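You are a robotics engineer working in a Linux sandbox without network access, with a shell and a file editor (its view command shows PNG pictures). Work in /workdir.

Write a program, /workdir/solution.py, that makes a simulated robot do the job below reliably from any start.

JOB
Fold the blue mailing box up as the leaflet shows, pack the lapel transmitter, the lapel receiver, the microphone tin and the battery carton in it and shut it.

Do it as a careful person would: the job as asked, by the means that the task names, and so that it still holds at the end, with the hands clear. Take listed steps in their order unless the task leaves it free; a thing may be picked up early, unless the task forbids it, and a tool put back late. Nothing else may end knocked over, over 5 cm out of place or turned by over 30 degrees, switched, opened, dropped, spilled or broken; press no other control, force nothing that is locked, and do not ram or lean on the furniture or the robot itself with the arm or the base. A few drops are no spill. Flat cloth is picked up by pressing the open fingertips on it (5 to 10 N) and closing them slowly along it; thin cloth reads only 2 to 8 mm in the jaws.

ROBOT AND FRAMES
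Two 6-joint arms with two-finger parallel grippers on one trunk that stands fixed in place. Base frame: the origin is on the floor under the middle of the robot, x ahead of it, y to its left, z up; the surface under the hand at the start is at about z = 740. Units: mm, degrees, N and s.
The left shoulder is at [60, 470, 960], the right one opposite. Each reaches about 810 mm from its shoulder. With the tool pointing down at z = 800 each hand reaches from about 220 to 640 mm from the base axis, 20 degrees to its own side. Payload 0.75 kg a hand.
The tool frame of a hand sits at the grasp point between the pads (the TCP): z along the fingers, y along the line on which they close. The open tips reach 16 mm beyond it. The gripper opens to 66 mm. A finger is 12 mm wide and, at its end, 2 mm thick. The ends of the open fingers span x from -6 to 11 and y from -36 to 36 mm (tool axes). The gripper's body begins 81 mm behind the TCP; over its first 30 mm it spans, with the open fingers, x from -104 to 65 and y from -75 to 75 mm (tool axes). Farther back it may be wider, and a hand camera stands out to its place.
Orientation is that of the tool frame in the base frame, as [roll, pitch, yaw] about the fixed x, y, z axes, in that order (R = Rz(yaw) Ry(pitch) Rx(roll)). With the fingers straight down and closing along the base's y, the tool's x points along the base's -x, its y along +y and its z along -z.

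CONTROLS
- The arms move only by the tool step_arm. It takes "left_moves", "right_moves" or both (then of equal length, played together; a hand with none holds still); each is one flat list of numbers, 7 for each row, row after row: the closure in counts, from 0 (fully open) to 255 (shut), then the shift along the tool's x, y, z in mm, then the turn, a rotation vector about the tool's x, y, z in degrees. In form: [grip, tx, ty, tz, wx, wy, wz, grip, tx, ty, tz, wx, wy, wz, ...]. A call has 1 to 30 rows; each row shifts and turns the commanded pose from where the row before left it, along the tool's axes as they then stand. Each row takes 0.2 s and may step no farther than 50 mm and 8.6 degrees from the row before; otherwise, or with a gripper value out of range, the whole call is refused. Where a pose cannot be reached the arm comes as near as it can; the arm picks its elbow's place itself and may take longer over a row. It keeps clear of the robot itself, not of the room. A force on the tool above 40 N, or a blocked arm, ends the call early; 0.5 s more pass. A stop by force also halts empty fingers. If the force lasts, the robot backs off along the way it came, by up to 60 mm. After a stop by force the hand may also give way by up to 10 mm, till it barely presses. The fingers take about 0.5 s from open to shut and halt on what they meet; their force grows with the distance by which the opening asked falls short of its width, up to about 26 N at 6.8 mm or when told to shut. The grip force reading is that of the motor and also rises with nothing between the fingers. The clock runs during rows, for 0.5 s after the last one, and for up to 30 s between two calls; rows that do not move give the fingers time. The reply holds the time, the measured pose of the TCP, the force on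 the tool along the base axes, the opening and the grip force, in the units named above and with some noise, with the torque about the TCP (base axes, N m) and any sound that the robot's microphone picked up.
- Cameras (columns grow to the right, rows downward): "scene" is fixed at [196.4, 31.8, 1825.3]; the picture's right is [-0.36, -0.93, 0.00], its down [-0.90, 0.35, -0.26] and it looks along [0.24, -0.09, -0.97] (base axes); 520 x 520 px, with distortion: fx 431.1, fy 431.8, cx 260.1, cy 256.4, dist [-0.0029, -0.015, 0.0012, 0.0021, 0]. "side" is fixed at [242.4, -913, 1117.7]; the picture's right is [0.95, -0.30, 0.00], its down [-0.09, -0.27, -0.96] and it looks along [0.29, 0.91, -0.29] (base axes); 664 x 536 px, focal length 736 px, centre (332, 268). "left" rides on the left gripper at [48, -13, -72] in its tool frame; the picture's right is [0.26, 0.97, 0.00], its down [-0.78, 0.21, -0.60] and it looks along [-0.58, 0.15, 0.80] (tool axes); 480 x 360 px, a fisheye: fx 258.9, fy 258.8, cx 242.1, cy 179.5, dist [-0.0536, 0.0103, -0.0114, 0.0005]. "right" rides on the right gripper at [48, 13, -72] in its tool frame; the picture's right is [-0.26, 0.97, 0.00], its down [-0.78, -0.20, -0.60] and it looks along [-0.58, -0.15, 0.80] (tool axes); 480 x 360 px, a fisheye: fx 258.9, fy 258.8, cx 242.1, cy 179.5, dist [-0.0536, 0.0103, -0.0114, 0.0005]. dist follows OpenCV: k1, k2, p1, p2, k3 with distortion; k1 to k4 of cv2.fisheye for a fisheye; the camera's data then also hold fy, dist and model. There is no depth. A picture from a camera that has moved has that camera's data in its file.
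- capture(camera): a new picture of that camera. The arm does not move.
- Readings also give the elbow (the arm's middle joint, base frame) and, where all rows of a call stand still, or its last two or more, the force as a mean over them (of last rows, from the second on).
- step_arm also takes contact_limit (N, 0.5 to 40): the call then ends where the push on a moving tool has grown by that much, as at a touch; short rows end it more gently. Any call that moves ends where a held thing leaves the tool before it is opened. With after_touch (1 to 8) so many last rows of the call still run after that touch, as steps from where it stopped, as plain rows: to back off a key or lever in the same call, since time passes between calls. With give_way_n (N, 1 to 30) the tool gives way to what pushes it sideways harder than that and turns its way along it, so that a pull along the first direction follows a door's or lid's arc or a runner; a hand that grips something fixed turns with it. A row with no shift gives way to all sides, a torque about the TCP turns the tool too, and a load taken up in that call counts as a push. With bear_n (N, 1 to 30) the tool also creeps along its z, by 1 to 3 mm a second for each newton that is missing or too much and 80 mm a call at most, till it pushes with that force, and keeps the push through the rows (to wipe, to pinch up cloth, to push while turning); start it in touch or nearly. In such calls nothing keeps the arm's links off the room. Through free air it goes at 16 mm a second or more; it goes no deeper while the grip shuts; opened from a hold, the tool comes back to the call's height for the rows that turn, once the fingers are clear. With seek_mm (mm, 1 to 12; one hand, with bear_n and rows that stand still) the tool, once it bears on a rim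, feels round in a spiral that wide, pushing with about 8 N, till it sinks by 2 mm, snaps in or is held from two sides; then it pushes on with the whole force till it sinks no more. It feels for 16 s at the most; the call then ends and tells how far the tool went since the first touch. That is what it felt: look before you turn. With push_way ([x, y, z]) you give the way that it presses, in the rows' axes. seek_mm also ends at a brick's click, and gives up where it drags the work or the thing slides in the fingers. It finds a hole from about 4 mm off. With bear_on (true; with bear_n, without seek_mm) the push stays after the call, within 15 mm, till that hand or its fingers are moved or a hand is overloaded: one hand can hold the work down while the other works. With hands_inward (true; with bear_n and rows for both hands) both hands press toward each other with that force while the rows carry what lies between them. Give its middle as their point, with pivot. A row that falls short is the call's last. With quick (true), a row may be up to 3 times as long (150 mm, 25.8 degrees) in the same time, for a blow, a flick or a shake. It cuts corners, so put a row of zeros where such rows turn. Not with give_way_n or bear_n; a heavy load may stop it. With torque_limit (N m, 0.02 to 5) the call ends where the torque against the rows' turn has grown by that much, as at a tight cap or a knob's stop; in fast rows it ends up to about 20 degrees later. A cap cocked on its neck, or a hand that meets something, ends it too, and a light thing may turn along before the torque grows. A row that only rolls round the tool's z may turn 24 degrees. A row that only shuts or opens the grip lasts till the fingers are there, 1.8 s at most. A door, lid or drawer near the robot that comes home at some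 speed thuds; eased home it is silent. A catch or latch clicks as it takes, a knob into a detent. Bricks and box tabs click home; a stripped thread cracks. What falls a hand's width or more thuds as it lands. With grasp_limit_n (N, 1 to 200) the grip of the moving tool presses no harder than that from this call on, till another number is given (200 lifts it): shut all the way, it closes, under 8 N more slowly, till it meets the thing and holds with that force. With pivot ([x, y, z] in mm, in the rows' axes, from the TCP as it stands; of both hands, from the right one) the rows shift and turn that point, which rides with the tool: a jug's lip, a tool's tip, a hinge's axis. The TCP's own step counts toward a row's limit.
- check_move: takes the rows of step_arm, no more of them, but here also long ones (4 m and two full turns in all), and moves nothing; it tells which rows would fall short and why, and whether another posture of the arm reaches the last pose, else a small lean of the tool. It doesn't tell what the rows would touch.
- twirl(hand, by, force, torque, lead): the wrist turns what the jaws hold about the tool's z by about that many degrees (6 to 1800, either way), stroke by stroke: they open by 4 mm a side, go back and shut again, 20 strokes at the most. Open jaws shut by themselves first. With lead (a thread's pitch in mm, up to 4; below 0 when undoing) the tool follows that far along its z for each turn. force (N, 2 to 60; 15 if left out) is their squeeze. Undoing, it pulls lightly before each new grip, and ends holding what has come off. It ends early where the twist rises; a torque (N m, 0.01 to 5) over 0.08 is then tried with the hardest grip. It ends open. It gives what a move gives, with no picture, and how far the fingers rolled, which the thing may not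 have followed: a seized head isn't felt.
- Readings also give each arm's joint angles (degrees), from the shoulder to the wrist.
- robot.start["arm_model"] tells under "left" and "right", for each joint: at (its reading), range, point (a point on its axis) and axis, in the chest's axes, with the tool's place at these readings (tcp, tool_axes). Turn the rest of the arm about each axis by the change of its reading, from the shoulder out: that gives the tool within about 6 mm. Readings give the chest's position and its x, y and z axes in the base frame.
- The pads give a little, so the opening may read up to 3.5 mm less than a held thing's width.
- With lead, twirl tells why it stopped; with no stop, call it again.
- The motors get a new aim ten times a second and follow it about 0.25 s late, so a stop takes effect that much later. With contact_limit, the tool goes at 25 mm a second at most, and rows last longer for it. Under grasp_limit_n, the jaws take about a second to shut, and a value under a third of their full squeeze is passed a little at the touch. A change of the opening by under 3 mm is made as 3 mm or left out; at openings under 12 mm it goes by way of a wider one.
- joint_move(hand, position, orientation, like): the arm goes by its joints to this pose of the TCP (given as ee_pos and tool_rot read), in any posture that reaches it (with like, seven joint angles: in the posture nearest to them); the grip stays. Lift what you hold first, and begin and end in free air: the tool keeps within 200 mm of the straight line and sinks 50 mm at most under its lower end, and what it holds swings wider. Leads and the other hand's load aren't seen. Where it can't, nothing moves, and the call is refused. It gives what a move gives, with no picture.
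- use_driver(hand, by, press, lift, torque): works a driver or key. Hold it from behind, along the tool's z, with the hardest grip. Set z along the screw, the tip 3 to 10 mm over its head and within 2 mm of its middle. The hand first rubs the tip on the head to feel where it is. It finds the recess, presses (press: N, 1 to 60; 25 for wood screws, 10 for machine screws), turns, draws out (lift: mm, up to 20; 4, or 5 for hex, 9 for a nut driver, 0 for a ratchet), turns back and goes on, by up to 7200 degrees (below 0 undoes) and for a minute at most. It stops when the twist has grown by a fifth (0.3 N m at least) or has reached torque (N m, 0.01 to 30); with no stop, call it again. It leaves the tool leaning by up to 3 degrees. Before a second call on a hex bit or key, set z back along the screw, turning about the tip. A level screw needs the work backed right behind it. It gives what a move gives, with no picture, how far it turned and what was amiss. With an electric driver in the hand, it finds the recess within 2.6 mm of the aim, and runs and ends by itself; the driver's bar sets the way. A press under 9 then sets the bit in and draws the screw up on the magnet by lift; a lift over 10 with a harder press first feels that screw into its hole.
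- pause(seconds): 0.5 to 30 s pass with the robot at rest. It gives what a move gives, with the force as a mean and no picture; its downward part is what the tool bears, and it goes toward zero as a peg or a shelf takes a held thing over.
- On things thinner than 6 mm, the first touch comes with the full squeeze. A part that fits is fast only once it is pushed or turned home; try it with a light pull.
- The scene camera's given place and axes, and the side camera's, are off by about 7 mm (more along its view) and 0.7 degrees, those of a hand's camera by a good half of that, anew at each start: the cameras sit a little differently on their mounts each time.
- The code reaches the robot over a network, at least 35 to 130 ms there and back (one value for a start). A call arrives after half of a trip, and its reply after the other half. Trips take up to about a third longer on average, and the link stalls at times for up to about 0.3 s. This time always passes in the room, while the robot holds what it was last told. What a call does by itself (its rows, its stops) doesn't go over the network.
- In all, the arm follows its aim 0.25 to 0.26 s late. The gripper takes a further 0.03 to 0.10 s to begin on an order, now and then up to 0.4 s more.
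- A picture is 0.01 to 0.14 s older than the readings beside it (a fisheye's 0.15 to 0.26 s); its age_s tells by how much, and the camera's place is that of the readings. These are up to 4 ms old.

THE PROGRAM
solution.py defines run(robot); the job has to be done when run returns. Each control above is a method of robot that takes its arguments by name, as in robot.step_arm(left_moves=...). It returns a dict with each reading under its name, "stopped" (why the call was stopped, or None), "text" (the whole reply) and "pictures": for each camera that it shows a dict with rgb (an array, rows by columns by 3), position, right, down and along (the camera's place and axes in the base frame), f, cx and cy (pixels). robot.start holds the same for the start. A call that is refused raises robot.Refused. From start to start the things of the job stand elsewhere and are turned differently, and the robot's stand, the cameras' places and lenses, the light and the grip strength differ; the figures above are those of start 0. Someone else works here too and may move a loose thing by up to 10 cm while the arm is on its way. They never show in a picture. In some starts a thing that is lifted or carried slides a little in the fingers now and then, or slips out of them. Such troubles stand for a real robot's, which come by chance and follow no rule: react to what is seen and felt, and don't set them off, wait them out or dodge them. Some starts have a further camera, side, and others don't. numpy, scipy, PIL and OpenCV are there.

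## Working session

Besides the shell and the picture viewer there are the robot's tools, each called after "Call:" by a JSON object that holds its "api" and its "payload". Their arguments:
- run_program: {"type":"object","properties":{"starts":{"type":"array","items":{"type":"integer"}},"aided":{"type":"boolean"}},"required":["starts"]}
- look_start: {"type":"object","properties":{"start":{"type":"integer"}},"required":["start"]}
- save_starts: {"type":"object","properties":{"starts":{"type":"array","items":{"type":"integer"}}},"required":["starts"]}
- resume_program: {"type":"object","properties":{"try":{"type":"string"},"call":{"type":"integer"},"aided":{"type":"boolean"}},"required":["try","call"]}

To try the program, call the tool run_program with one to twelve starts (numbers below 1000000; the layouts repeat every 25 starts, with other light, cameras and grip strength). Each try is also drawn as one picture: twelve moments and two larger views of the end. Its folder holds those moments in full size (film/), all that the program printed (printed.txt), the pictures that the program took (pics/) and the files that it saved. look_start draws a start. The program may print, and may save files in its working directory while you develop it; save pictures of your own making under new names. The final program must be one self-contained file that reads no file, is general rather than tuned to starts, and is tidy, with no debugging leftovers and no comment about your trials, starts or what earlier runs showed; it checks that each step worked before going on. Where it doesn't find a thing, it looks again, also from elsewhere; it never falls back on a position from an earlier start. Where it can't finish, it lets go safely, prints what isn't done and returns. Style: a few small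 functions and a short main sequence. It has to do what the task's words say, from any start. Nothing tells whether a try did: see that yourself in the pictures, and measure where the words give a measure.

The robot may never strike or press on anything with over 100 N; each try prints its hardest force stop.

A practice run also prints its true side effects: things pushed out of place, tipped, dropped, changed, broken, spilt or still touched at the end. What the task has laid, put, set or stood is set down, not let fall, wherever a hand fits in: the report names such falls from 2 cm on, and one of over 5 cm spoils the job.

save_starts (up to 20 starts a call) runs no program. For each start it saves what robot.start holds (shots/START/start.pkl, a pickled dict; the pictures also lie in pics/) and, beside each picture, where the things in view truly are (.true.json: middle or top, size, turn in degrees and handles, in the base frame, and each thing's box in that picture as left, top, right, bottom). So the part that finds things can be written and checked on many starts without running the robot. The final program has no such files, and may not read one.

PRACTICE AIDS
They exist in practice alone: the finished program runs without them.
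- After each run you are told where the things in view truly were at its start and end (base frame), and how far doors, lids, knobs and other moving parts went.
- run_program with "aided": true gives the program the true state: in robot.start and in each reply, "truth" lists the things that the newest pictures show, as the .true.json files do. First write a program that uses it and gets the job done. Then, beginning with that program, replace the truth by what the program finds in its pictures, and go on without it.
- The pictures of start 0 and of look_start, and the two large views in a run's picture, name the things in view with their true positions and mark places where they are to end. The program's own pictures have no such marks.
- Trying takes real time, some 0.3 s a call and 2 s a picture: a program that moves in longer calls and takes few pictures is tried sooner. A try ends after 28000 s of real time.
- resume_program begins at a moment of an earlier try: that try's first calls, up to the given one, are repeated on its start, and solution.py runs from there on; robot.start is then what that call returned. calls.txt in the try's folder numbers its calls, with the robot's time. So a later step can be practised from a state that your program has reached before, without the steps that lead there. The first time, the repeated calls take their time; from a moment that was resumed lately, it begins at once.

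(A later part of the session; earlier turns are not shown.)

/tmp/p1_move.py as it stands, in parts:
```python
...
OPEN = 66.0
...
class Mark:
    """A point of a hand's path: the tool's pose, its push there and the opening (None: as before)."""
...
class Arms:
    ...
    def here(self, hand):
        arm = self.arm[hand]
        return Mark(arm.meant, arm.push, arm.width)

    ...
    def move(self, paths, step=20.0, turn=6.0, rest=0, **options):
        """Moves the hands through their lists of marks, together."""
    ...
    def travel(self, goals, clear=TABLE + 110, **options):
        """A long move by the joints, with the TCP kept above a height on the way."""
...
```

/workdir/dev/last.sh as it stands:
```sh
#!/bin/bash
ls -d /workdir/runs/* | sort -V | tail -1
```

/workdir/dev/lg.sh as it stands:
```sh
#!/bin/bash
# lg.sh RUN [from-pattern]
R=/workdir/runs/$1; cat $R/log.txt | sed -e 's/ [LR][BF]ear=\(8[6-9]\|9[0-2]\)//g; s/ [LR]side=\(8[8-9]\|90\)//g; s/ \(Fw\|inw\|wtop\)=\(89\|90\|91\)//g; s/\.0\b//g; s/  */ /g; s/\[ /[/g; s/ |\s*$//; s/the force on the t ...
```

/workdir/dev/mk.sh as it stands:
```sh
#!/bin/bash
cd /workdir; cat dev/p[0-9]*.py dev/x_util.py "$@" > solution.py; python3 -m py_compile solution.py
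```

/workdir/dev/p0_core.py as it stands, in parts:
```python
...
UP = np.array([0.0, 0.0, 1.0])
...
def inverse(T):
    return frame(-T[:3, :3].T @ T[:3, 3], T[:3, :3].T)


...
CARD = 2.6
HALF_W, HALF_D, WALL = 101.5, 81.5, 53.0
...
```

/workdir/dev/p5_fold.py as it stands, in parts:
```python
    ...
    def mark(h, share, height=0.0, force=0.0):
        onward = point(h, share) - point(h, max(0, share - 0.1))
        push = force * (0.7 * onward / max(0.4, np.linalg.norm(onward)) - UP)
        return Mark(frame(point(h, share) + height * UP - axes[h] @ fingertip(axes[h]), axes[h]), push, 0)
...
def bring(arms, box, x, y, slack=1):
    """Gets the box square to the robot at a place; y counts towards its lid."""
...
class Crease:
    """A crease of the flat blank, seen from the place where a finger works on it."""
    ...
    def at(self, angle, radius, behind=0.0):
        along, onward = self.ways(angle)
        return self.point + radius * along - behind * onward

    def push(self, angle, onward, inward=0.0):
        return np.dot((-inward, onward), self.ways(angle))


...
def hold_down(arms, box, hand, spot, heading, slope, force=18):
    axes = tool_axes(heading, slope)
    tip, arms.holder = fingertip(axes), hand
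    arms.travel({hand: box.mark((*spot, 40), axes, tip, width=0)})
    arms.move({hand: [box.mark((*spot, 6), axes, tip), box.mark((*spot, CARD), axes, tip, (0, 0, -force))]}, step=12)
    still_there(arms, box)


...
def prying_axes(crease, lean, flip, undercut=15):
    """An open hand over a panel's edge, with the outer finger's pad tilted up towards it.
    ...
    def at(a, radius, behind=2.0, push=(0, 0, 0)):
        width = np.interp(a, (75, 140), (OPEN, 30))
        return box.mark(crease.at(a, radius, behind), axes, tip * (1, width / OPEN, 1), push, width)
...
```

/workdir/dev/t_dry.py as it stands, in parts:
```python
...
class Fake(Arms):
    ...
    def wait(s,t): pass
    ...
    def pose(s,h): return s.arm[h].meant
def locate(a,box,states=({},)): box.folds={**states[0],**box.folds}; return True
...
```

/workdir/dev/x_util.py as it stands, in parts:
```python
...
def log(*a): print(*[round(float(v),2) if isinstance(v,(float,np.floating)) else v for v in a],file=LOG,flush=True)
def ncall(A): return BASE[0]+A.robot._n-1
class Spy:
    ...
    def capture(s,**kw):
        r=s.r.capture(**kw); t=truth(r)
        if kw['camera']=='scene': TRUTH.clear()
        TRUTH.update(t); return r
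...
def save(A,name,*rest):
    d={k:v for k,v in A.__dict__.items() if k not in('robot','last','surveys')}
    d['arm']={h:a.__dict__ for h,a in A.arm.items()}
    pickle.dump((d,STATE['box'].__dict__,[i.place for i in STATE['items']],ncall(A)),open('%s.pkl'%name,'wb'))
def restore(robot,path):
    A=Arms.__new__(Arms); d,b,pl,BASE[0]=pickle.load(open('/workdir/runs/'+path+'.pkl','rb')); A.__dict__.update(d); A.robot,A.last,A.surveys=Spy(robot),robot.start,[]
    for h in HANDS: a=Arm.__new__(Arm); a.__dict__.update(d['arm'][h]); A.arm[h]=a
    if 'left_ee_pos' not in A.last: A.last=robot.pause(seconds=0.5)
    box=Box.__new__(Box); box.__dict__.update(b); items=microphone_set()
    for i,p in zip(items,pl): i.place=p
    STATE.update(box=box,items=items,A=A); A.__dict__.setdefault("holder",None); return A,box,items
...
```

Call:
{"api": "run_program", "payload": {"starts": [0,3,6], "aided": true}}

```text
start 0: the program ran to its end; ended at 1430 s after 611 calls; force stops 0; side effects: none; picture: runs/080_start0/film.png
truly, at the start (base frame, mm): blue mailing box middle [452.0, -38.0, 741.0], turned 27.0 degrees; lapel transmitter middle [674.0, -376.0, 750.0], turned 16.0 degrees; blue mailing box inside top [451.0, -36.0, 743.0], turned 27.0 degrees; lapel receiver middle [312.0, -278.0, 750.0], turned 162.0 degrees; microphone tin middle [365.0, 353.0, 749.0], turned 36.0 degrees; battery carton middle [714.0, 270.0, 748.0], turned -85.0 degrees; blue mailing box lid middle [355.0, 150.0, 741.0], turned to -0.0 degrees (shut 90.0, open 0.0); blue mailing box back wall middle [402.0, 58.0, 741.0], turned to -0.0 degrees (shut 90.0, open 0.0); blue mailing box left lid wing middle [249.0, 99.0, 741.0], turned to 0.0 degrees (shut 90.0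, open 0.0); blue mailing box left back ear middle [288.0, -1.0, 741.0], turned to 0.0 degrees (shut 90.0, open 0.0); blue mailing box lid flap middle [310.0, 237.0, 741.0], turned to 0.0 degrees (shut 90.0, open 0.0); blue mailing box left side middle [338.0, -97.0, 741.0], turned to 0.0 degrees (shut 90.0, open 0.0); blue mailing box left front ear middle [387.0, -192.0, 741.0], turned to -0.0 degrees (shut 90.0, open 0.0); blue mailing box right lid wing middle [458.0, 207.0, 741.0], turned to 0.0 degrees (shut 90.0, open 0.0); blue mailing box right back ear middle [516.0, 116.0, 741.0], turned to 0.0 degrees (shut 90.0, open 0.0); blue mailing box front wall middle [501.0, -134.0, 741.0], turned to -0.0 degrees (shut 90.0, open 0.0)
truly, at the end (base frame, mm): blue mailing box middle [410.0, -25.0, 741.0], turned 1.0 degrees; lapel transmitter middle [447.0, -48.0, 753.0], turned 88.0 degrees; blue mailing box inside top [410.0, -24.0, 743.0], turned 1.0 degrees; lapel receiver middle [363.0, -49.0, 753.0], turned 93.0 degrees; microphone tin middle [448.0, 14.0, 752.0], turned -33.0 degrees; battery carton middle [365.0, 9.0, 751.0], turned -89.0 degrees; blue mailing box left front ear middle [339.0, -105.0, 768.0], turned to 89.6 degrees (shut 90.0, open 0.0); blue mailing box wall top middle [411.0, -104.0, 795.0], turned to 90.1 degrees (shut 90.0, open 0.0); blue mailing box front wall middle [411.0, -107.0, 768.0], turned to 89.5 degrees (shut 90.0, open 0.0); blue mailing box inner wall middle [411.0, -100.0, 768.0], turned to 89.1 degrees (shut 90.0, open 0.0); blue mailing box lid flap middle [411.0, -96.0, 766.0], turned to 85.1 degrees (shut 90.0, open 0.0)
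truly, parts that move: blue mailing box lid turns from 90 (shut) to 0 (open) degrees: -0 at the start, -0.2 to 94.7 on the way, 94.7 at the end; blue mailing box back wall turns from 90 (shut) to 0 (open) degrees: -0 at the start, -0.2 to 90.5 on the way, 87.8 at the end; blue mailing box left lid wing turns from 90 (shut) to 0 (open) degrees: 0 at the start, 0 to 148.3 on the way, 88.1 at the end; blue mailing box left back ear turns from 90 (shut) to 0 (open) degrees: 0 at the start, -74.3 to 154.7 on the way, 89.5 at the end; blue mailing box lid flap turns from 90 (shut) to 0 (open) degrees: 0 at the start, 0 to 118.5 on the way, 85.1 at the end; blue mailing box left side turns from 90 (shut) to 0 (open) degrees: 0 at the start, 0 to 159.7 on the way, 89.9 at the end; blue mailing box left front ear turns from 90 (shut) to 0 (open) degrees: -0 at the start, -74.4 to 153.1 on the way, 89.6 at the end; blue mailing box right lid wing turns from 90 (shut) to 0 (open) degrees: 0 at the start, 0 to 159.8 on the way, 88.3 at the end

start 3: the program ran to its end; ended at 1188 s after 505 calls; force stops 0; side effects: none; picture: runs/080_start3/film.png
truly, at the start (base frame, mm): blue mailing box middle [413.0, -109.0, 741.0], turned 7.0 degrees; lapel transmitter middle [642.0, -336.0, 750.0], turned -158.0 degrees; blue mailing box inside top [413.0, -107.0, 743.0], turned 7.0 degrees; lapel receiver middle [407.0, -406.0, 750.0], turned -148.0 degrees; microphone tin middle [526.0, 289.0, 749.0], turned 114.0 degrees; battery carton middle [354.0, 322.0, 748.0], turned 98.0 degrees; blue mailing box lid middle [388.0, 101.0, 741.0], turned to 0.0 degrees (shut 90.0, open 0.0); blue mailing box left lid wing middle [271.0, 90.0, 741.0], turned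 to 0.0 degrees (shut 90.0, open 0.0); blue mailing box lid flap middle [377.0, 199.0, 741.0], turned to 0.0 degrees (shut 90.0, open 0.0); blue mailing box back wall middle [401.0, -1.0, 741.0], turned to -0.0 degrees (shut 90.0, open 0.0); blue mailing box left back ear middle [274.0, -17.0, 741.0], turned to 0.0 degrees (shut 90.0, open 0.0); blue mailing box left front ear middle [299.0, -231.0, 741.0], turned to -0.0 degrees (shut 90.0, open 0.0); blue mailing box right lid wing middle [505.0, 118.0, 741.0], turned to 0.0 degrees (shut 90.0, open 0.0); blue mailing box front wall middle [426.0, -217.0, 741.0], turned to -0.0 degrees (shut 90.0, open 0.0); blue mailing box wall top middle [430.0, -246.0, 741.0], turned to -0.0 degrees (shut 90.0, open 0.0); blue mailing box inner wall middle [433.0, -275.0, 741.0], turned to -0.0 degrees (shut 90.0, open 0.0)
truly, at the end (base frame, mm): blue mailing box middle [409.0, -19.0, 741.0], turned 2.0 degrees; lapel transmitter middle [453.0, -41.0, 753.0], turned -87.0 degrees; blue mailing box inside top [409.0, -17.0, 743.0], turned 2.0 degrees; lapel receiver middle [368.0, -45.0, 753.0], turned -89.0 degrees; microphone tin middle [445.0, 18.0, 752.0], turned 47.0 degrees; battery carton middle [363.0, 12.0, 751.0], turned 91.0 degrees; blue mailing box left front ear middle [339.0, -100.0, 768.0], turned to 89.6 degrees (shut 90.0, open 0.0); blue mailing box wall top middle [411.0, -98.0, 794.0], turned to 90.8 degrees (shut 90.0, open 0.0); blue mailing box front wall middle [411.0, -101.0, 768.0], turned to 89.5 degrees (shut 90.0, open 0.0); blue mailing box inner wall middle [411.0, -94.0, 768.0], turned to 88.4 degrees (shut 90.0, open 0.0); blue mailing box lid flap middle [411.0, -89.0, 766.0], turned to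 85.1 degrees (shut 90.0, open 0.0)
truly, parts that move: blue mailing box lid turns from 90 (shut) to 0 (open) degrees: 0 at the start, -0.3 to 94.7 on the way, 94.7 at the end; blue mailing box left lid wing turns from 90 (shut) to 0 (open) degrees: 0 at the start, 0 to 146.7 on the way, 88.1 at the end; blue mailing box lid flap turns from 90 (shut) to 0 (open) degrees: 0 at the start, 0 to 117.7 on the way, 85.1 at the end; blue mailing box back wall turns from 90 (shut) to 0 (open) degrees: -0 at the start, -0.2 to 90.5 on the way, 87.8 at the end; blue mailing box left back ear turns from 90 (shut) to 0 (open) degrees: 0 at the start, -74.9 to 154.4 on the way, 89.5 at the end; blue mailing box left front ear turns from 90 (shut) to 0 (open) degrees: -0 at the start, -75 to 147.6 on the way, 89.6 at the end; blue mailing box right lid wing turns from 90 (shut) to 0 (open) degrees: 0 at the start, 0 to 160.4 on the way, 88.2 at the end; blue mailing box front wall turns from 90 (shut) to 0 (open) degrees: -0 at the start, -0 to 90.5 on the way, 89.5 at the end

start 6: the program ran to its end; ended at 1335 s after 588 calls; force stops 0; side effects: none; picture: runs/080_start6/film.png
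truly, at the start (base frame, mm): blue mailing box middle [403.0, -41.0, 741.0], turned 12.0 degrees; lapel transmitter middle [248.0, -291.0, 750.0], turned -82.0 degrees; blue mailing box inside top [403.0, -40.0, 743.0], turned 12.0 degrees; lapel receiver middle [442.0, -377.0, 750.0], turned -112.0 degrees; microphone tin middle [329.0, 447.0, 749.0], turned 140.0 degrees; battery carton middle [499.0, 367.0, 748.0], turned 66.0 degrees; blue mailing box lid middle [360.0, 165.0, 741.0], turned to 0.0 degrees (shut 90.0, open 0.0); blue mailing box lid flap middle [340.0, 262.0, 741.0], turned to 0.0 degrees (shut 90.0, open 0.0); blue mailing box right lid wing middle [474.0, 193.0, 741.0], turned to 0.0 degrees (shut 90.0, open 0.0); blue mailing box back wall middle [381.0, 65.0, 741.0], turned to -0.0 degrees (shut 90.0, open 0.0); blue mailing box left lid wing middle [245.0, 145.0, 741.0], turned to 0.0 degrees (shut 90.0, open 0.0); blue mailing box left side middle [278.0, -68.0, 741.0], turned to 0.0 degrees (shut 90.0, open 0.0); blue mailing box left front ear middle [300.0, -173.0, 741.0], turned to -0.0 degrees (shut 90.0, open 0.0); blue mailing box right back ear middle [507.0, 90.0, 741.0], turned to 0.0 degrees (shut 90.0, open 0.0); blue mailing box left back ear middle [256.0, 38.0, 741.0], turned to 0.0 degrees (shut 90.0, open 0.0); blue mailing box front wall middle [425.0, -147.0, 741.0], turned to -0.0 degrees (shut 90.0, open 0.0)
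truly, at the end (base frame, mm): blue mailing box middle [405.0, -11.0, 741.0], turned 0.0 degrees; lapel transmitter middle [449.0, -33.0, 753.0], turned -90.0 degrees; blue mailing box inside top [405.0, -10.0, 743.0], turned 0.0 degrees; lapel receiver middle [364.0, -34.0, 753.0], turned -92.0 degrees; microphone tin middle [445.0, 35.0, 752.0], turned 53.0 degrees; battery carton middle [357.0, 20.0, 751.0], turned 89.0 degrees; blue mailing box left front ear middle [333.0, -90.0, 768.0], turned to 89.6 degrees (shut 90.0, open 0.0); blue mailing box wall top middle [405.0, -90.0, 795.0], turned to 90.0 degrees (shut 90.0, open 0.0); blue mailing box front wall middle [405.0, -93.0, 768.0], turned to 89.5 degrees (shut 90.0, open 0.0); blue mailing box inner wall middle [405.0, -86.0, 768.0], turned to 89.2 degrees (shut 90.0, open 0.0); blue mailing box left back ear middle [333.0, 67.0, 768.0], turned to 89.5 degrees (shut 90.0, open 0.0); blue mailing box lid flap middle [405.0, -82.0, 766.0], turned to 85.1 degrees (shut 90.0, open 0.0)
truly, parts that move: blue mailing box lid turns from 90 (shut) to 0 (open) degrees: 0 at the start, -0.2 to 94.7 on the way, 94.7 at the end; blue mailing box lid flap turns from 90 (shut) to 0 (open) degrees: 0 at the start, 0 to 116.1 on the way, 85.1 at the end; blue mailing box right lid wing turns from 90 (shut) to 0 (open) degrees: 0 at the start, 0 to 157.7 on the way, 88.1 at the end; blue mailing box back wall turns from 90 (shut) to 0 (open) degrees: -0 at the start, -0.2 to 90.5 on the way, 87.7 at the end; blue mailing box left lid wing turns from 90 (shut) to 0 (open) degrees: 0 at the start, 0 to 150.6 on the way, 88.1 at the end; blue mailing box left side turns from 90 (shut) to 0 (open) degrees: 0 at the start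, 0 to 159.7 on the way, 89.8 at the end; blue mailing box left front ear turns from 90 (shut) to 0 (open) degrees: -0 at the start, -74.5 to 150.6 on the way, 89.6 at the end; blue mailing box right back ear turns from 90 (shut) to 0 (open) degrees: 0 at the start, -73.7 to 145.6 on the way, 89.5 at the end
```

```bash
cd /workdir; for r in $(ls runs | tail -3); do echo == $r; dev/lg.sh $r; cat runs/$r/printed.txt; done
```

```text
== 080_start0
0 find_blank ok d0 [452, -38] 27 
6 survey
 calib [-0.3 0.4 -0.7 0.4 2.4 4.3 4.1 4.3 -1.7 -2. 2.5 3.5 -0.1 0.3 0.3] [-0.3 -0.2 -0.2 1.9 -1.6 3. -4. -1.4 -2.2 -2.3 0.8 0.1 -0.4 0.3 0.3] [1.2 -0.3 2.7 0.1 0.2 -0.6] 
 ok d0 [452, -38] 27 
34 clr transmitter
 spot right transmitter 0.96 [531. -442. -3.] err [12. 1. 1.]
 ok d0 [452, -38] 27 
47 clr receiver ok d0 [452, -38] 27 
59 clr tin ok d0 [452, -38] 27 
71 clr carton ok d0 [452, -38] 27 
83 survey_work_place
 calib [-0.5 0.4 -0.7 0.4 2.4 4.2 2.7 2.1 -2. -2.3 2.5 3.6 -0.1 0.3 0.3] [-0.4 -0.1 0. 1.9 -1.7 3. -5.3 -0.1 0.3 -2.5 0.3 0.6 -0.4 0.3 0.3] [0.4 -1.2 2.4 0. 0.3 -0.7] pla
 ok d3 [397, -85] 4 
127 raise_side 1 ok d1 [394, -88] 2 RFear=-38
158 raise_side -1 ok d1 [434, -84] 0 LFear=-42 Lside=95 RFear=-38
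198 turn_ears -1 ok d0 [434, -85] 0 LBear=-42 Lside=91 RBear=-41 RFear=84 Rside=91
217 turn_ears 1 ok d2 [422, -29] 0 RBear=84 RFear=84 Rside=91
246 roll_front
 covered front 1
TROUBLE 314 Trouble('the front has not stayed folded') [420, -75] 2 Fw=2 LFear=85 Lside=92 RFear=84
318 roll_front
!! call 351 {'stopped in row 30 (right hand)': 'the held thing left the tool; the commanded pose is now the measured one'} stopped in row 30 (right hand): the held thing 
 ok d1 [420, -75] 2 inw=108 wtop=70
386 raise_back
!! call 400 {'heard': 'click, click'} None
 ok d1 [410, -114] 0 inw=100 lid=4 wtop=79
410 raise_wing 1 ok d2 [406, -129] 1 inw=100 wtop=79
445 raise_wing -1 ok d1 [428, -133] 2 inw=100 Lwing=88 wtop=79
490 raise_flap ok d1 [426, -134] 1 inw=100 Lwing=88 flap=58 wtop=79
512 bring 398 -14 ok d2 [408, -21] 1 inw=100 Lwing=88 lid=4 flap=58 Rwing=88 wtop=79
523 pack transmitter
 placed off [-8. -2.]
 ok d0 [408, -24] 1 inw=100 Lwing=88 lid=4 flap=58 RBear=83 Rwing=88 wtop=79
536 pack receiver
 placed off [-8. -0.]
 ok d0 [408, -25] 1 inw=100 Lwing=88 lid=4 flap=58 RBear=83 Rwing=88 wtop=79
549 pack tin
 placed off [-3. -0.]
 ok d0 [408, -25] 1 inw=100 Lwing=88 lid=4 flap=58 RBear=83 Rwing=88 wtop=79
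562 pack carton
 placed off [-4. 3.]
 ok d0 [408, -25] 1 inw=100 Lwing=88 lid=4 flap=58 RBear=83 Rwing=88 wtop=79
575 shut
596 tuck B/L/F 90 64 106 w 88 88 [410, -25] 0 | [2. 13. 88.] e [2. 1. 7.] | [-2. -68. 59.] e [-2. -1. -4.]
598 tuck B/L/F 90 68 109 w 88 88 [410, -25] 0 | [2. 11. 83.] e [2. 1. 6.] | [-2. -68. 59.] e [-2. -1. -4.]
600 tuck B/L/F 89 76 112 w 88 88 [410, -25] 0 | [2. 10. 76.] e [2. 1. 3.] | [-3. -67. 58.] e [-3. 0. -4.]
 ok d0 [410, -25] 1 flap=85
== 080_start3
0 find_blank ok d0 [413, -109] 7 
6 survey
 calib [-0.3 -0.1 -0.2 1. -0. 4.6 -1. 1.1 -4.7 4.6 1.6 2.4 0.1 0.1 -0.1] [-0.1 -0.2 0.2 1.7 -0.1 -0.8 1.7 -2.8 1.1 0.5 -1.7 0.4 0.3 0.2 0.1] [-0.2 2.1 19.7 -0.3 0.2 0.3] 
 ok d0 [413, -109] 7 
34 clr transmitter ok d0 [413, -109] 7 
47 clr receiver ok d0 [413, -109] 7 
48 clr tin ok d0 [413, -109] 7 
60 clr carton
!! call 66 {'stopped in row 4 (left hand)': 'the held thing left the tool; the commanded pose is now the measured one'} stopped in row 4 (left hand): the held thing left 
TROUBLE 68 Trouble('the carton is not in the fingers') [413, -109] 7 
76 clr carton ok d0 [413, -109] 7 
88 survey_work_place
 calib [-0.3 -0.2 -0.2 1. -0. 4.6 -2.4 -0.1 -5.1 4.5 1.4 2.6 0.1 0.1 -0.1] [-0.1 -0.3 0.2 1.7 -0.1 -0.9 1. -3.1 1.3 0.3 -1.8 0.4 0.3 0.2 0.1] [-1.3 2.5 20.1 -0.2 0.3 0.3]
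 ok d2 [393, -77] 1 
127 raise_side 1 ok d0 [392, -80] 0 RFear=-38
153 raise_side -1 ok d1 [430, -78] -1 LFear=-42 Lside=95 RFear=-38
188 turn_ears -1 ok d0 [431, -79] -1 LBear=-42 LFear=84 Lside=92 RBear=-41 RFear=85 Rside=91
207 turn_ears 1 ok d2 [422, -24] 0 LFear=84 Lside=92 RBear=84 RFear=85 Rside=92
236 roll_front
!! call 265 {'stopped in row 2 (right hand)': 'the held thing left the tool; the commanded pose is now the measured one'} stopped in row 2 (right hand): the held thing le
!! call 273 {'heard': 'click, click'} None
 ok d1 [418, -75] -1 inw=88
295 raise_back ok d1 [409, -110] -1 inw=88 lid=4
319 raise_wing 1 ok d1 [406, -124] 0 inw=88
349 raise_wing -1 ok d1 [426, -132] 0 inw=88 Lwing=87
384 raise_flap ok d1 [424, -133] 0 inw=88 Lwing=87 flap=58
406 bring 398 -14 ok d2 [407, -15] 1 inw=88 Lwing=87 lid=4 flap=57 Rwing=89
417 pack transmitter
 placed off [-2. -1.]
 ok d0 [407, -17] 1 inw=88 Lwing=87 lid=4 flap=57 RBear=83 Rwing=89
430 pack receiver
 placed off [-2. -3.]
 ok d0 [407, -18] 1 Bw=2 inw=88 Lwing=87 lid=4 flap=57 RBear=83 Rwing=89
443 pack tin
 placed off [-5. -2.]
 ok d0 [407, -18] 1 Bw=2 inw=88 Lwing=87 lid=4 flap=57 RBear=83 Rwing=89
456 pack carton
 placed off [-5. -2.]
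 ok d0 [407, -18] 1 Bw=2 inw=88 Lwing=87 lid=4 flap=57 RBear=83 Rwing=89
469 shut
490 tuck B/L/F 90 66 104 w 88 89 [409, -19] 0 | [1. 11. 85.] e [1. -1. 4.] | [-0. -69. 59.] e [-0. -3. -4.]
492 tuck B/L/F 90 69 107 w 88 89 [409, -19] 0 | [0. 9. 81.] e [0. -1. 4.] | [-0. -69. 59.] e [-0. -2. -4.]
494 tuck B/L/F 89 77 107 w 88 89 [409, -19] 0 | [0. 8. 74.] e [0. -1. 1.] | [-2. -70. 58.] e [-2. -2. -5.]
 ok d0 [409, -19] 2 inw=88 flap=85
== 080_start6
0 find_blank ok d0 [403, -41] 12 
6 survey
 calib [0.1 -0.1 -0.8 -0.1 0.7 -4.2 -1.4 0.2 -6.1 -3.6 -0.9 14. 0.2 -0.1 0.1] [0.3 0.1 0.5 -2.1 -2.8 -1.4 -7.9 3.4 3.4 -1.3 -5.2 7.1 -0.5 0.1 0.1] [-0.6 -3.1 12. 0.7 -0. 
 ok d0 [403, -41] 12 
34 clr transmitter ok d0 [403, -41] 12 
47 clr receiver ok d0 [403, -41] 12 
59 clr tin
 spot scene tin 0.09 NOT FOUND 
 ok d0 [403, -41] 12 
63 clr carton ok d0 [403, -41] 12 
75 survey_work_place
 calib [0.2 0.1 -0.9 -0. 0.7 -4.2 -0.6 0.3 -5.4 -2. -1.2 13.3 0.1 -0.2 -0. ] [0.4 0.3 0.4 -2.1 -2.9 -1.3 -7.6 1.3 4.5 -1.1 -5.1 7.3 -0.4 0.1 -0. ] [-1.2 -2.5 11.6 0.7 0. 
 ok d2 [392, -78] 2 
114 raise_side 1 ok d0 [391, -81] 1 RFear=-38
140 raise_side -1
 covered side- 1
TROUBLE 185 Trouble('the side has not stayed folded') [428, -80] 0 Lside=2 RFear=-38
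189 raise_side -1 ok d1 [430, -81] 0 LFear=-42 Lside=95 RFear=-38
214 turn_ears -1 ok d0 [431, -83] 0 LBear=-42 LFear=85 Lside=91 RBear=-41 Rside=91
233 turn_ears 1 ok d2 [420, -23] 1 LFear=85 Lside=91 RBear=83 RFear=85 Rside=91
262 roll_front
!! call 300 {'stopped in row 30 (right hand)': 'the held thing left the tool; the commanded pose is now the measured one'} stopped in row 30 (right hand): the held thing 
!! call 307 {'stopped in row 3 (right hand)': 'the held thing left the tool; the commanded pose is now the measured one'} stopped in row 3 (right hand): the held thing le
!! call 327 {'heard': 'click, click'} None
 ok d1 [418, -73] 0
336 raise_back ok d1 [410, -104] -1 lid=4
360 raise_wing 1 ok d1 [406, -121] 0
390 raise_wing -1
 covered wing- 1
TROUBLE 425 Trouble('the wing has not stayed folded') [421, -127] 1 Lwing=6
429 raise_wing -1 ok d1 [424, -127] 1 Lwing=88
454 raise_flap ok d1 [424, -132] 1 Lwing=88 flap=57
481 bring 398 -14 ok d3 [403, -10] 0 LBear=85 Lwing=88 lid=4 flap=56 Rwing=88
497 pack transmitter
 placed off [-0. 1.]
 ok d0 [403, -10] 0 LBear=85 Lwing=88 lid=4 flap=56 RBear=82 Rwing=88
510 pack receiver
 placed off [-1. -1.]
 ok d0 [403, -11] 1 LBear=85 Lwing=88 lid=4 flap=56 RBear=82 Rwing=88
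523 pack tin
 spot scene tin 0.18 NOT FOUND 
 placed off [-2. 9.]
 ok d0 [403, -11] 1 LBear=85 Lwing=88 lid=4 flap=56 RBear=82 Rwing=88
539 pack carton
 placed off [-9. -2.]
 ok d0 [403, -11] 1 LBear=85 Lwing=88 lid=4 flap=56 RBear=82 Rwing=88
552 shut
573 tuck B/L/F 90 64 103 w 88 88 [405, -12] 0 | [3. 11. 87.] e [2. -1. 6.] | [-2. -69. 59.] e [-2. -3. -4.]
575 tuck B/L/F 90 67 106 w 88 88 [405, -12] 0 | [3. 9. 84.] e [2. -1. 7.] | [-2. -69. 59.] e [-2. -2. -4.]
577 tuck B/L/F 90 70 109 w 88 88 [405, -12] 0 | [2. 8. 81.] e [2. -1. 7.] | [-2. -69. 59.] e [-2. -1. -4.]
 ok d0 [405, -11] 0 flap=85
```

```bash
cd /workdir; cat dev/fl.py; python3 dev/fl.py 080_start6 146 178; echo; python3 dev/fl.py 080_start6 194 206
```

```text
import sys,json,numpy as np
np.set_printoptions(precision=0,suppress=True,linewidth=200)
run=sys.argv[1]; lo=int(sys.argv[2]); hi=int(sys.argv[3]); thr=float(sys.argv[4]) if len(sys.argv)>4 else 0
f=lambda v:'['+' '.join('%d'%round(x) for x in np.ravel(v))+']'
for l in open('/workdir/runs/%s/forces.txt'%run):
    c,fn,mv,L,R=json.loads(l)
    if not lo<=c<=hi: continue
    s=''
    for n,m,a in zip('LR',mv,(L,R)):
        F=np.linalg.norm(a[0])
        if F>=thr and (m or np.any(a[1])): s+=' %s%s F%s p%s e%s w%d'%(n,'*' if m else ' ',f(a[0]),f(a[1]),f(a[4]),a[3])+(' q'+f(np.delete(a[2],2)) if F>22 else '')
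    if s: print(c,fn[-1],s)
147 _tm  L* F[-2 2 4] p[0 0 0] e[-4 1 -2] w0
148 _tm  L* F[-4 5 26] p[0 0 -18] e[-4 2 -1] w0 q[46 60 59 39 37 -60]
150 _tm  L  F[-5 5 26] p[0 0 -18] e[-4 2 -1] w0 q[46 60 59 38 37 -60] R* F[1 2 3] p[0 0 0] e[-6 3 4] w66
151 _tm  L  F[-4 5 24] p[0 0 -18] e[-4 2 -1] w0 q[46 60 59 38 37 -60] R* F[-6 -5 18] p[0 0 -5] e[-7 3 4] w65
152 _tm  L* F[-5 12 27] p[-8 0 -18] e[-4 2 -1] w0 q[46 60 59 39 38 -60] R* F[-15 -6 10] p[14 0 -5] e[0 4 4] w66
153 _tm  L  F[3 4 28] p[-8 0 -18] e[-4 2 -1] w0 q[46 60 59 39 38 -60] R* F[0 1 -5] p[14 0 -4] e[25 -11 2] w66
154 _tm  L* F[-6 6 24] p[0 0 -18] e[-3 2 -1] w0 q[46 60 58 38 38 -60] R* F[1 1 3] p[0 0 0] e[-1 1 2] w66
156 _tm  L  F[-6 6 24] p[0 0 -18] e[-3 1 -1] w0 q[46 60 58 39 38 -60] R* F[-5 -5 17] p[0 0 -5] e[-4 1 5] w65
157 _tm  L* F[10 -1 26] p[-10 0 -18] e[-3 2 -1] w0 q[46 60 58 38 38 -60] R* F[-16 -9 9] p[16 0 -5] e[0 3 4] w66
158 _tm  L  F[8 0 27] p[-10 0 -18] e[-3 2 -1] w0 q[46 60 58 39 37 -60] R* F[-2 -2 -5] p[16 0 -4] e[27 -14 2] w66
159 _tm  L* F[-9 10 23] p[0 0 -18] e[-3 1 -1] w0 q[46 60 58 38 38 -60] R* F[1 0 3] p[0 0 0] e[-1 0 1] w66
161 _tm  L  F[-8 8 22] p[0 0 -18] e[-3 1 -1] w0 q[46 60 58 38 38 -60] R* F[-5 -9 19] p[0 0 -5] e[-4 0 4] w65
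162 _tm  L* F[7 3 25] p[-11 0 -18] e[-3 1 -1] w0 q[46 60 58 39 38 -60] R* F[-16 -6 7] p[18 0 -5] e[0 1 4] w66
163 _tm  L  F[8 2 25] p[-11 0 -18] e[-2 2 -1] w0 q[46 60 58 39 38 -60] R* F[0 -1 -5] p[18 0 -5] e[30 -17 1] w66
164 _tm  L* F[1 1 24] p[0 0 -18] e[-2 1 -1] w0 q[46 60 58 39 38 -60] R* F[0 0 3] p[0 0 0] e[-2 0 1] w66
166 _tm  L  F[-6 7 22] p[0 0 -18] e[-2 1 -1] w0 q[46 60 58 38 38 -60] R* F[-9 -14 22] p[0 0 -5] e[-5 -1 4] w66 q[64 34 102 -16 32 -13]
167 _tm  L* F[15 -5 24] p[-12 0 -18] e[-2 2 -1] w0 q[46 60 58 39 38 -60] R* F[-18 -8 4] p[20 0 -5] e[0 0 5] w66
168 _tm  L  F[13 -2 27] p[-12 0 -18] e[-2 2 -1] w0 q[46 60 58 39 37 -60] R* F[1 -2 -5] p[19 0 -6] e[35 -20 0] w66
169 _tm  L* F[-8 8 22] p[0 0 -18] e[-2 1 -1] w0 q[46 60 58 39 38 -60] R* F[1 1 4] p[0 0 0] e[-1 0 3] w66
171 _tm  L* F[-3 4 23] p[-1 0 -18] e[-2 1 -1] w0 q[46 60 58 38 38 -60] R* F[-6 -6 2] p[2 0 -5] e[-1 -5 -6] w29
173 _tm  L  F[-2 4 23] p[-1 0 -18] e[-2 1 -1] w0 q[46 60 58 38 38 -60] R* F[0 0 -4] p[2 2 -2] e[-1 4 1] w29
175 _tm  L  F[-3 4 23] p[-1 0 -18] e[-2 1 -1] w0 q[46 60 58 38 38 -60] R* F[0 1 2] p[2 0 -3] e[3 -3 -3] w29
177 _tm  L  F[-2 4 23] p[-1 0 -18] e[-2 1 -1] w0 q[46 60 58 38 37 -60] R* F[0 -2 -5] p[1 2 -1] e[0 3 3] w29

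194 _tm  L  F[0 2 24] p[0 0 -18] e[-4 1 -1] w0 q[46 61 56 38 39 -60] R* F[1 2 2] p[0 0 0] e[-4 1 1] w66
195 _tm  L  F[0 1 24] p[0 0 -18] e[-4 1 -1] w0 q[46 61 56 38 39 -60] R* F[-5 -5 18] p[0 0 -5] e[-6 2 4] w66
196 _tm  L* F[3 4 24] p[-8 0 -18] e[-4 2 -1] w0 q[45 61 56 38 39 -60] R* F[-13 -7 8] p[14 0 -5] e[0 3 4] w66
197 _tm  L  F[3 3 24] p[-8 0 -18] e[-4 2 -1] w0 q[45 61 56 38 39 -60] R* F[-8 4 -6] p[14 0 -4] e[-1 3 -1] w66
198 _tm  L* F[-9 9 23] p[0 0 -18] e[-4 1 -1] w0 q[46 61 56 38 39 -60] R* F[1 0 4] p[0 0 0] e[-3 1 3] w66
200 _tm  L* F[2 -1 21] p[-1 0 -18] e[-3 1 -1] w0 R* F[-15 -17 23] p[2 0 -5] e[-6 3 10] w30 q[55 38 89 -8 39 -28]
202 _tm  L  F[-1 2 23] p[-1 0 -18] e[-3 1 -1] w0 q[45 61 56 38 39 -60] R* F[-3 2 11] p[3 -2 -7] e[-2 3 2] w29
204 _tm  L  F[0 1 22] p[-1 0 -18] e[-3 1 -1] w0 q[46 61 56 38 38 -60] R* F[0 8 12] p[4 -3 -9] e[-2 3 2] w29
206 _tm  L  F[0 1 21] p[-1 0 -18] e[-3 0 -1] w0 R* F[-1 9 12] p[5 -5 -10] e[-2 3 2] w29
```

```bash
cd /workdir; cat > dev/pries.py <<'EOF'
import sys,json,numpy as np
f=lambda v:'['+' '.join('%d'%round(x) for x in np.ravel(v))+']'
for run in sys.argv[1:]:
    R=[json.loads(l) for l in open('/workdir/runs/%s/forces.txt'%run)]
    print(run)
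    for i,(c,fn,mv,*a) in enumerate(R[:-3]):
        if 'pry' in fn and sum(mv)==1:
            k=mv.index(True)
            if np.allclose(a[k][1],(0,0,-5)) and all(R[i+1][2]):
                b,d=R[i+1][3+k],R[i+2][3+k]; ok=np.linalg.norm(d[4])<13
                print('  ',c,[x for x in fn if x.startswith('raise')],'LR'[k],'table F',f(a[k][0]),'e',a[k][4][2],'| push',f(b[1]),'F',f(b[0]),'e',b[4][2],'| end e',f(d[4]),'OK' if ok else 'MISS')
EOF
python3 dev/pries.py 080_start0 080_start3 080_start6 079_start13
```

```text
080_start0
   139 ['raise_side'] R table F [12 6 9] e 2.8 | push [-14 -1 -5] F [15 2 7] e 3.2 | end e [1 -5 -4] OK
   169 ['raise_side'] R table F [-5 -3 13] e 2.1 | push [14 0 -5] F [-14 -8 11] e 2.3 | end e [24 -12 2] MISS
   174 ['raise_side'] R table F [-8 -8 16] e 1.9 | push [16 0 -5] F [-17 -9 7] e 2.4 | end e [31 -18 1] MISS
   179 ['raise_side'] R table F [-7 -11 17] e 1.9 | push [18 0 -5] F [-20 -10 4] e 2.1 | end e [-2 -1 -6] OK
   257 ['raise_front'] R table F [-3 -4 17] e 1.9 | push [0 14 -5] F [-9 -15 8] e 2.1 | end e [-10 17 -1] MISS
   262 ['raise_front'] R table F [-8 -6 14] e 1.8 | push [0 16 -5] F [-11 -17 6] e 2.2 | end e [-11 20 -2] MISS
   267 ['raise_front'] R table F [-10 -8 16] e 2.0 | push [0 18 -5] F [-10 -18 6] e 2.0 | end e [-14 20 -4] MISS
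   272 ['raise_front'] R table F [-10 -7 17] e 2.1 | push [0 20 -5] F [-11 -18 2] e 2.6 | end e [-14 23 -4] MISS
   324 ['raise_front'] R table F [-3 -3 14] e 1.9 | push [0 14 -5] F [-10 -15 10] e 2.1 | end e [-1 8 -1] OK
   329 ['raise_front'] R table F [-8 -7 14] e 2.3 | push [0 16 -5] F [-7 -8 3] e 3.1 | end e [-8 16 -6] MISS
   334 ['raise_front'] R table F [1 -2 15] e 2.2 | push [-1 18 -5] F [-7 -7 4] e 5.7 | end e [-10 17 -7] MISS
   339 ['raise_front'] R table F [-2 -3 14] e 2.1 | push [-1 20 -5] F [-5 -6 0] e 5.5 | end e [-12 20 -8] MISS
   426 ['raise_wing'] L table F [7 -2 8] e -0.7 | push [-14 0 -5] F [26 -8 0] e -0.4 | end e [0 7 -6] OK
   456 ['raise_wing'] L table F [-2 1 12] e -0.5 | push [14 0 -5] F [-14 8 9] e -0.5 | end e [24 13 3] MISS
   461 ['raise_wing'] L table F [-5 6 11] e -0.4 | push [16 0 -5] F [-16 10 6] e 0.1 | end e [27 15 2] MISS
   466 ['raise_wing'] L table F [-6 7 11] e -0.3 | push [18 0 -5] F [-18 10 4] e -0.3 | end e [31 18 0] MISS
   471 ['raise_wing'] L table F [-4 6 14] e -0.4 | push [20 0 -5] F [-19 11 4] e 0.6 | end e [0 3 -4] OK
   501 ['raise_flap'] L table F [-4 3 12] e -0.5 | push [0 -14 -5] F [-7 17 7] e -0.0 | end e [-1 4 -4] OK
080_start3
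   134 ['raise_side'] R table F [8 2 11] e 3.1 | push [-14 0 -5] F [16 2 7] e 3.2 | end e [2 -6 -8] OK
   164 ['raise_side'] R table F [-3 -2 14] e 1.3 | push [14 0 -5] F [-18 -9 16] e 1.6 | end e [27 -14 0] MISS
   169 ['raise_side'] R table F [-4 -4 16] e 1.1 | push [16 0 -5] F [-17 -11 11] e 1.7 | end e [-1 2 -4] OK
   247 ['raise_front'] R table F [-3 -4 21] e 2.5 | push [0 14 -5] F [-11 -19 16] e 2.6 | end e [1 2 -1] OK
   330 ['raise_wing'] L table F [6 -1 11] e -0.2 | push [-14 0 -5] F [19 -4 1] e -0.1 | end e [3 6 -7] OK
   360 ['raise_wing'] L table F [-4 2 12] e -1.4 | push [14 0 -5] F [-15 7 8] e -1.2 | end e [25 12 0] MISS
   365 ['raise_wing'] L table F [-7 6 13] e -1.1 | push [16 0 -5] F [-16 9 6] e -1.1 | end e [0 3 -7] OK
   395 ['raise_flap'] L table F [-1 2 13] e -1.7 | push [0 -14 -5] F [-6 15 5] e -1.3 | end e [-1 1 -4] OK
080_start6
   121 ['raise_side'] R table F [4 -1 11] e 2.2 | push [-14 0 -5] F [24 5 6] e 2.6 | end e [1 -4 -4] OK
   151 ['raise_side'] R table F [-6 -5 18] e 4.5 | push [14 0 -5] F [-15 -6 10] e 4.5 | end e [25 -11 2] MISS
   156 ['raise_side'] R table F [-5 -5 17] e 4.7 | push [16 0 -5] F [-16 -9 9] e 4.5 | end e [27 -14 2] MISS
   161 ['raise_side'] R table F [-5 -9 19] e 4.4 | push [18 0 -5] F [-16 -6 7] e 4.5 | end e [30 -17 1] MISS
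   166 ['raise_side'] R table F [-9 -14 22] e 4.2 | push [20 0 -5] F [-18 -8 4] e 4.6 | end e [35 -20 0] MISS
   195 ['raise_side'] R table F [-5 -5 18] e 4.4 | push [14 0 -5] F [-13 -7 8] e 4.5 | end e [-1 3 -1] OK
   273 ['raise_front'] R table F [-1 -2 15] e 2.7 | push [0 14 -5] F [-12 -17 11] e 2.7 | end e [-4 13 2] MISS
   278 ['raise_front'] R table F [-9 -5 16] e 2.5 | push [0 16 -5] F [-7 -16 10] e 2.8 | end e [-11 19 -4] MISS
   283 ['raise_front'] R table F [-8 -6 16] e 2.7 | push [0 18 -5] F [-5 -5 2] e 6.5 | end e [-15 22 -5] MISS
   288 ['raise_front'] R table F [-2 -2 11] e 2.6 | push [0 20 -5] F [-1 -4 -1] e 6.9 | end e [-17 23 -6] MISS
   371 ['raise_wing'] L table F [0 2 10] e 0.2 | push [-14 0 -5] F [19 -4 2] e 0.6 | end e [3 8 -8] OK
   401 ['raise_wing'] L table F [-2 0 8] e -2.2 | push [14 0 -5] F [-15 10 9] e -1.7 | end e [25 13 1] MISS
   406 ['raise_wing'] L table F [-2 3 9] e -2.1 | push [16 0 -5] F [-18 9 6] e -1.7 | end e [-2 3 -7] OK
   435 ['raise_wing'] L table F [-3 1 6] e -2.2 | push [14 0 -5] F [-17 10 7] e -2.0 | end e [5 4 -3] OK
   465 ['raise_flap'] L table F [-2 3 11] e -1.4 | push [0 -14 -5] F [-9 18 5] e -1.4 | end e [-8 -21 7] MISS
   470 ['raise_flap'] L table F [-3 3 11] e -1.4 | push [0 -16 -5] F [-10 18 3] e -0.3 | end e [-1 -2 0] OK
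079_start13
   344 ['raise_wing'] R table F [7 3 8] e 1.0 | push [-14 0 -5] F [26 7 2] e 1.6 | end e [2 -8 -9] OK
   374 ['raise_wing'] R table F [-3 -1 17] e 0.9 | push [14 0 -5] F [-14 -6 10] e 1.1 | end e [26 -15 1] MISS
   379 ['raise_wing'] R table F [-8 -12 18] e 1.0 | push [16 0 -5] F [-18 -11 9] e 1.2 | end e [-3 -1 -6] OK
   414 ['raise_flap'] R table F [-5 -6 13] e 0.7 | push [0 14 -5] F [-8 -16 7] e 1.2 | end e [-2 -2 -3] OK
```

```bash
cd /workdir; cat > dev/x_pry.py <<'EOF'
def ang(A,name):
    A.robot.capture(camera='scene')
    t=TRUTH.get(name)
    if t is None:
        A.robot.capture(camera=STATE['hand']); t=TRUTH.get(name)
    return round(t['now'],1) if t else None
def trial(A,box,hand,holder,crease,lean,flip,name,force=14,unload=(4,3,2,1,0,0,-1),lift=(1,1,2,4,6,8,11,14.4,17.8,21.2,24.6,28),undercut=15,step=8,lead=2,down=5,flatten=True,side=0):
    STATE['hand']=hand
    axes, tip = prying_axes(crease, lean, flip, undercut)
    out, edge = crease.out, crease.at(0, crease.reach, CARD / 2)
    sd=side*np.cross(UP,out)
    held, outward = A.here(holder), box.pose()[:3, :3] @ out
    A.move({hand: [box.mark(edge + 9 * out + 3 * UP, axes, tip, width=OPEN), box.mark(edge + 7 * out, axes, tip, -down * UP)]}, step=8)
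    A.move({hand: box.mark(edge, axes, tip, -force * out - down * UP+sd), holder: Mark(held.pose, held.push + 0.6 * force * outward)}, step=3, rest=1)
    A.move({hand: [box.mark(edge, axes, tip, -force * out - d * UP+sd) for d in unload] +
               [box.mark(crease.at(a, crease.reach, 1), axes, tip, crease.push(a, lead + a / 20, force)+sd) for a in lift]}, step=step)
    e=inverse(box.pose())[:3,:3]@(A.pose(hand)-A.here(hand).pose)[:3,3]
    a1=ang(A,name)
    A.move({hand: box.mark(edge + 9 * out + 8 * UP, axes, tip), holder: held}, step=5)
    a2=ang(A,name)
    if flatten and (a2 or 0)>0.3:
        A.move({hand:[box.mark(edge+9*out+30*UP,axes,tip),box.mark(edge-8*out+30*UP,axes,tip),box.mark(edge-8*out+CARD*UP,axes,tip,-8*UP)]},step=15); A.wait(20)
        A.move({hand:[box.mark(edge-8*out+12*UP,axes,tip),box.mark(edge+9*out+12*UP,axes,tip)]},step=15)
    locate(A,box)
    return '%s/%s%s'%(a1,a2,'' if e@out>-7 else 'x')
EOF
cat > dev/e2.py <<'EOF'
VERBOSE[0]=0
def run(robot):
    A,box,items=restore(robot,'080_start6/c140')
    hand,holder=box.front_hand,box.lid_hand
    cr=Crease((-HALF_W,25),(-1,0),53)
    bring(A,box,428,-80); hold_down(A,box,holder,(35,25),-85,52)
    axes,tip=prying_axes(cr,-10,1); A.travel({hand:box.mark(cr.at(0,62)+25*UP,axes,tip,width=OPEN)})
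    save(A,'ready'); log('ready',ncall(A))
    T=lambda **k:log(k,[trial(A,box,hand,holder,cr,-10,1,'left side',**k) for _ in range(2)])
    T(lift=(1,1,2,4))
    T(lift=(1,1,2,4,6,8))
    T(lift=(1,1,2,4,6,8,11))
    T()
    T(lift=(3,12,28),step=30)
    T(unload=(),lift=(14,28),step=30)
    T(undercut=5)
    T(force=9)
    T(force=24)
    T()
EOF
dev/mk.sh dev/x_pry.py dev/e2.py
```

```text
(no output)
```

Call:
{"api": "resume_program", "payload": {"try": "080_start6", "call": 140, "aided": true}}

```text
start 6: the program ran to its end; ended at 755 s after 186 calls; force stops 0; side effects: lapel box is still touched; picture: runs/081_start6/film.png
truly, at the start (base frame, mm): blue mailing box middle [403.0, -41.0, 741.0], turned 12.0 degrees; lapel transmitter middle [248.0, -291.0, 750.0], turned -82.0 degrees; blue mailing box inside top [403.0, -40.0, 743.0], turned 12.0 degrees; lapel receiver middle [442.0, -377.0, 750.0], turned -112.0 degrees; microphone tin middle [329.0, 447.0, 749.0], turned 140.0 degrees; battery carton middle [499.0, 367.0, 748.0], turned 66.0 degrees; blue mailing box lid middle [360.0, 165.0, 741.0], turned to 0.0 degrees (shut 90.0, open 0.0); blue mailing box lid flap middle [340.0, 262.0, 741.0], turned to 0.0 degrees (shut 90.0, open 0.0); blue mailing box right lid wing middle [474.0, 193.0, 741.0], turned to 0.0 degrees (shut 90.0, open 0.0); blue mailing box back wall middle [381.0, 65.0, 741.0], turned to -0.0 degrees (shut 90.0, open 0.0); blue mailing box left lid wing middle [245.0, 145.0, 741.0], turned to 0.0 degrees (shut 90.0, open 0.0); blue mailing box left side middle [278.0, -68.0, 741.0], turned to 0.0 degrees (shut 90.0, open 0.0); blue mailing box left front ear middle [300.0, -173.0, 741.0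], turned to -0.0 degrees (shut 90.0, open 0.0); blue mailing box right back ear middle [507.0, 90.0, 741.0], turned to 0.0 degrees (shut 90.0, open 0.0); blue mailing box left back ear middle [256.0, 38.0, 741.0], turned to 0.0 degrees (shut 90.0, open 0.0); blue mailing box front wall middle [425.0, -147.0, 741.0], turned to -0.0 degrees (shut 90.0, open 0.0)
truly, at the end (base frame, mm): blue mailing box middle [433.0, -76.0, 741.0], turned -3.0 degrees; lapel transmitter middle [397.0, -439.0, 750.0], turned -85.0 degrees; blue mailing box inside top [433.0, -74.0, 743.0], turned -3.0 degrees; lapel receiver middle [490.0, -439.0, 750.0], turned -85.0 degrees; microphone tin middle [329.0, 447.0, 749.0], turned 140.0 degrees; battery carton middle [433.0, 442.0, 748.0], turned 85.0 degrees; blue mailing box left side middle [305.0, -69.0, 744.0], turned to 5.0 degrees (shut 90.0, open 0.0); blue mailing box right side middle [533.0, -81.0, 768.0], turned to 94.1 degrees (shut 90.0, open 0.0); blue mailing box left back ear middle [311.0, 38.0, 744.0], turned to 1.3 degrees (shut 90.0, open 0.0); blue mailing box back wall middle [439.0, 32.0, 741.0], turned to 0.1 degrees (shut 90.0, open 0.0); blue mailing box right back ear middle [557.0, 19.0, 769.0], turned to -40.8 degrees (shut 90.0, open 0.0); blue mailing box left front ear middle [300.0, -177.0, 745.0], turned to 1.3 degrees (shut 90.0, open 0.0); blue mailing box front wall middle [428.0, -184.0, 742.0], turned to 0.0 degrees (shut 90.0, open 0.0); blue mailing box right front ear middle [545.0, -183.0, 769.0], turned to -37.6 degrees (shut 90.0, open 0.0); blue mailing box wall top middle [426.0, -214.0, 742.0], turned to 0.1 degrees (shut 90.0, open 0.0); blue mailing box lid middle [444.0, 135.0, 742.0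], turned to -0.1 degrees (shut 90.0, open 0.0)
truly, parts that move: blue mailing box lid turns from 90 (shut) to 0 (open) degrees: 0 at the start, -0.1 to 0.1 on the way, -0.1 at the end; blue mailing box lid flap turns from 90 (shut) to 0 (open) degrees: 0 at the start, 0 to 0.2 on the way, 0.2 at the end; blue mailing box right lid wing turns from 90 (shut) to 0 (open) degrees: 0 at the start, 0 to 0.2 on the way, 0.2 at the end; blue mailing box back wall turns from 90 (shut) to 0 (open) degrees: -0 at the start, -0.2 to 0.1 on the way, 0.1 at the end; blue mailing box left lid wing turns from 90 (shut) to 0 (open) degrees: 0 at the start, 0 to 0.3 on the way, 0.2 at the end; blue mailing box left side turns from 90 (shut) to 0 (open) degrees: 0 at the start, -0.2 to 26.9 on the way, 5 at the end; blue mailing box left front ear turns from 90 (shut) to 0 (open) degrees: -0 at the start, -0 to 1.4 on the way, 1.3 at the end; blue mailing box right back ear turns from 90 (shut) to 0 (open) degrees: 0 at the start, -73.7 to 0.1 on the way, -40.8 at the end
```

```bash
cd /workdir; dev/lg.sh $(basename $(dev/last.sh))
```

```text
ready 150
{'lift': (1, 1, 2, 4)} ['4.1/0.7', '3.4/0.9']
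{'lift': (1, 1, 2, 4, 6, 8)} ['6.4/0.4', '6.5/0.4']
{'lift': (1, 1, 2, 4, 6, 8, 11)} ['9/0.1', '9.4/0.3']
{} ['0/0.0x', '0/0.1x']
{'lift': (3, 12, 28), 'step': 30} ['0.3/0.3x', '0.1/0.1x']
{'unload': (), 'lift': (14, 28), 'step': 30} ['0.2/0.2x', '0.4/0.4x']
{'undercut': 5} ['0.2/0.2x', '0.5/0.5x']
{'force': 9} ['1.5/1.5x', '1.2/1.2x']
{'force': 24} ['16.1/0.8', '17.8/3.2']
{} ['23.9/7.1', '26.9/9.6']
```

```bash
cd /workdir; cat >> dev/x_pry.py <<'EOF'
def stages(A,box,hand,holder,crease,lean,flip,name,force=14,undercut=15,lead=2,down=5,side=0,top=14,wait=0):
    STATE['hand']=hand
    axes, tip = prying_axes(crease, lean, flip, undercut)
    out, edge = crease.out, crease.at(0, crease.reach, CARD / 2)
    sd=side*np.cross(UP,out)
    held, outward = A.here(holder), box.pose()[:3, :3] @ out
    A.move({hand: [box.mark(edge + 9 * out + 3 * UP, axes, tip, width=OPEN), box.mark(edge + 7 * out, axes, tip, -down * UP)]}, step=8)
    A.move({hand: box.mark(edge, axes, tip, -force * out - down * UP+sd), holder: Mark(held.pose, held.push + 0.7 * force * outward)}, step=3, rest=1)
    m=lambda a:box.mark(crease.at(a, crease.reach, 1), axes, tip, crease.push(a, lead + a / 20, force)+sd)
    A.move({hand: [box.mark(edge, axes, tip, -force * out - d * UP+sd) for d in (4,3,2,1,0,0,-1)] + [m(a) for a in (1,1,2,4)]}, step=8)
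    res=[]
    for a in range(6,40,2):
        A.move({hand:m(a)})
        if wait: A.wait(wait)
        v=ang(A,name); e=inverse(box.pose())[:3,:3]@(A.pose(hand)-A.here(hand).pose)[:3,3]
        if e@out<-7: res.append('x'); break
        res.append('%.0f'%v); last=e
        if v>top: break
    A.move({hand: box.mark(edge + 9 * out + 8 * UP, axes, tip), holder: held}, step=5)
    a2=ang(A,name)
    locate(A,box)
    return ' '.join(res)+' /%s'%a2+(' e%s'%last.round() if len(res)>1 else '')
EOF
cat > dev/e2.py <<'EOF'
VERBOSE[0]=0
def run(robot):
    A,box,items=restore(robot,'081_start6/ready')
    hand,holder=box.front_hand,box.lid_hand
    cr=Crease((-HALF_W,25),(-1,0),53)
    T=lambda lean=-10,**k:log(lean,k,stages(A,box,hand,holder,cr,lean,1,'left side',**k))
    T(); T(force=9); T(undercut=-8); T(undercut=0); T(undercut=28); T(side=4); T(side=-4); T(lean=0); T(lean=-25); T(lean=12)
    T(wait=3); T(force=19); T(force=24); T()
EOF
dev/mk.sh dev/x_pry.py dev/e2.py
```

```text
(no output)
```

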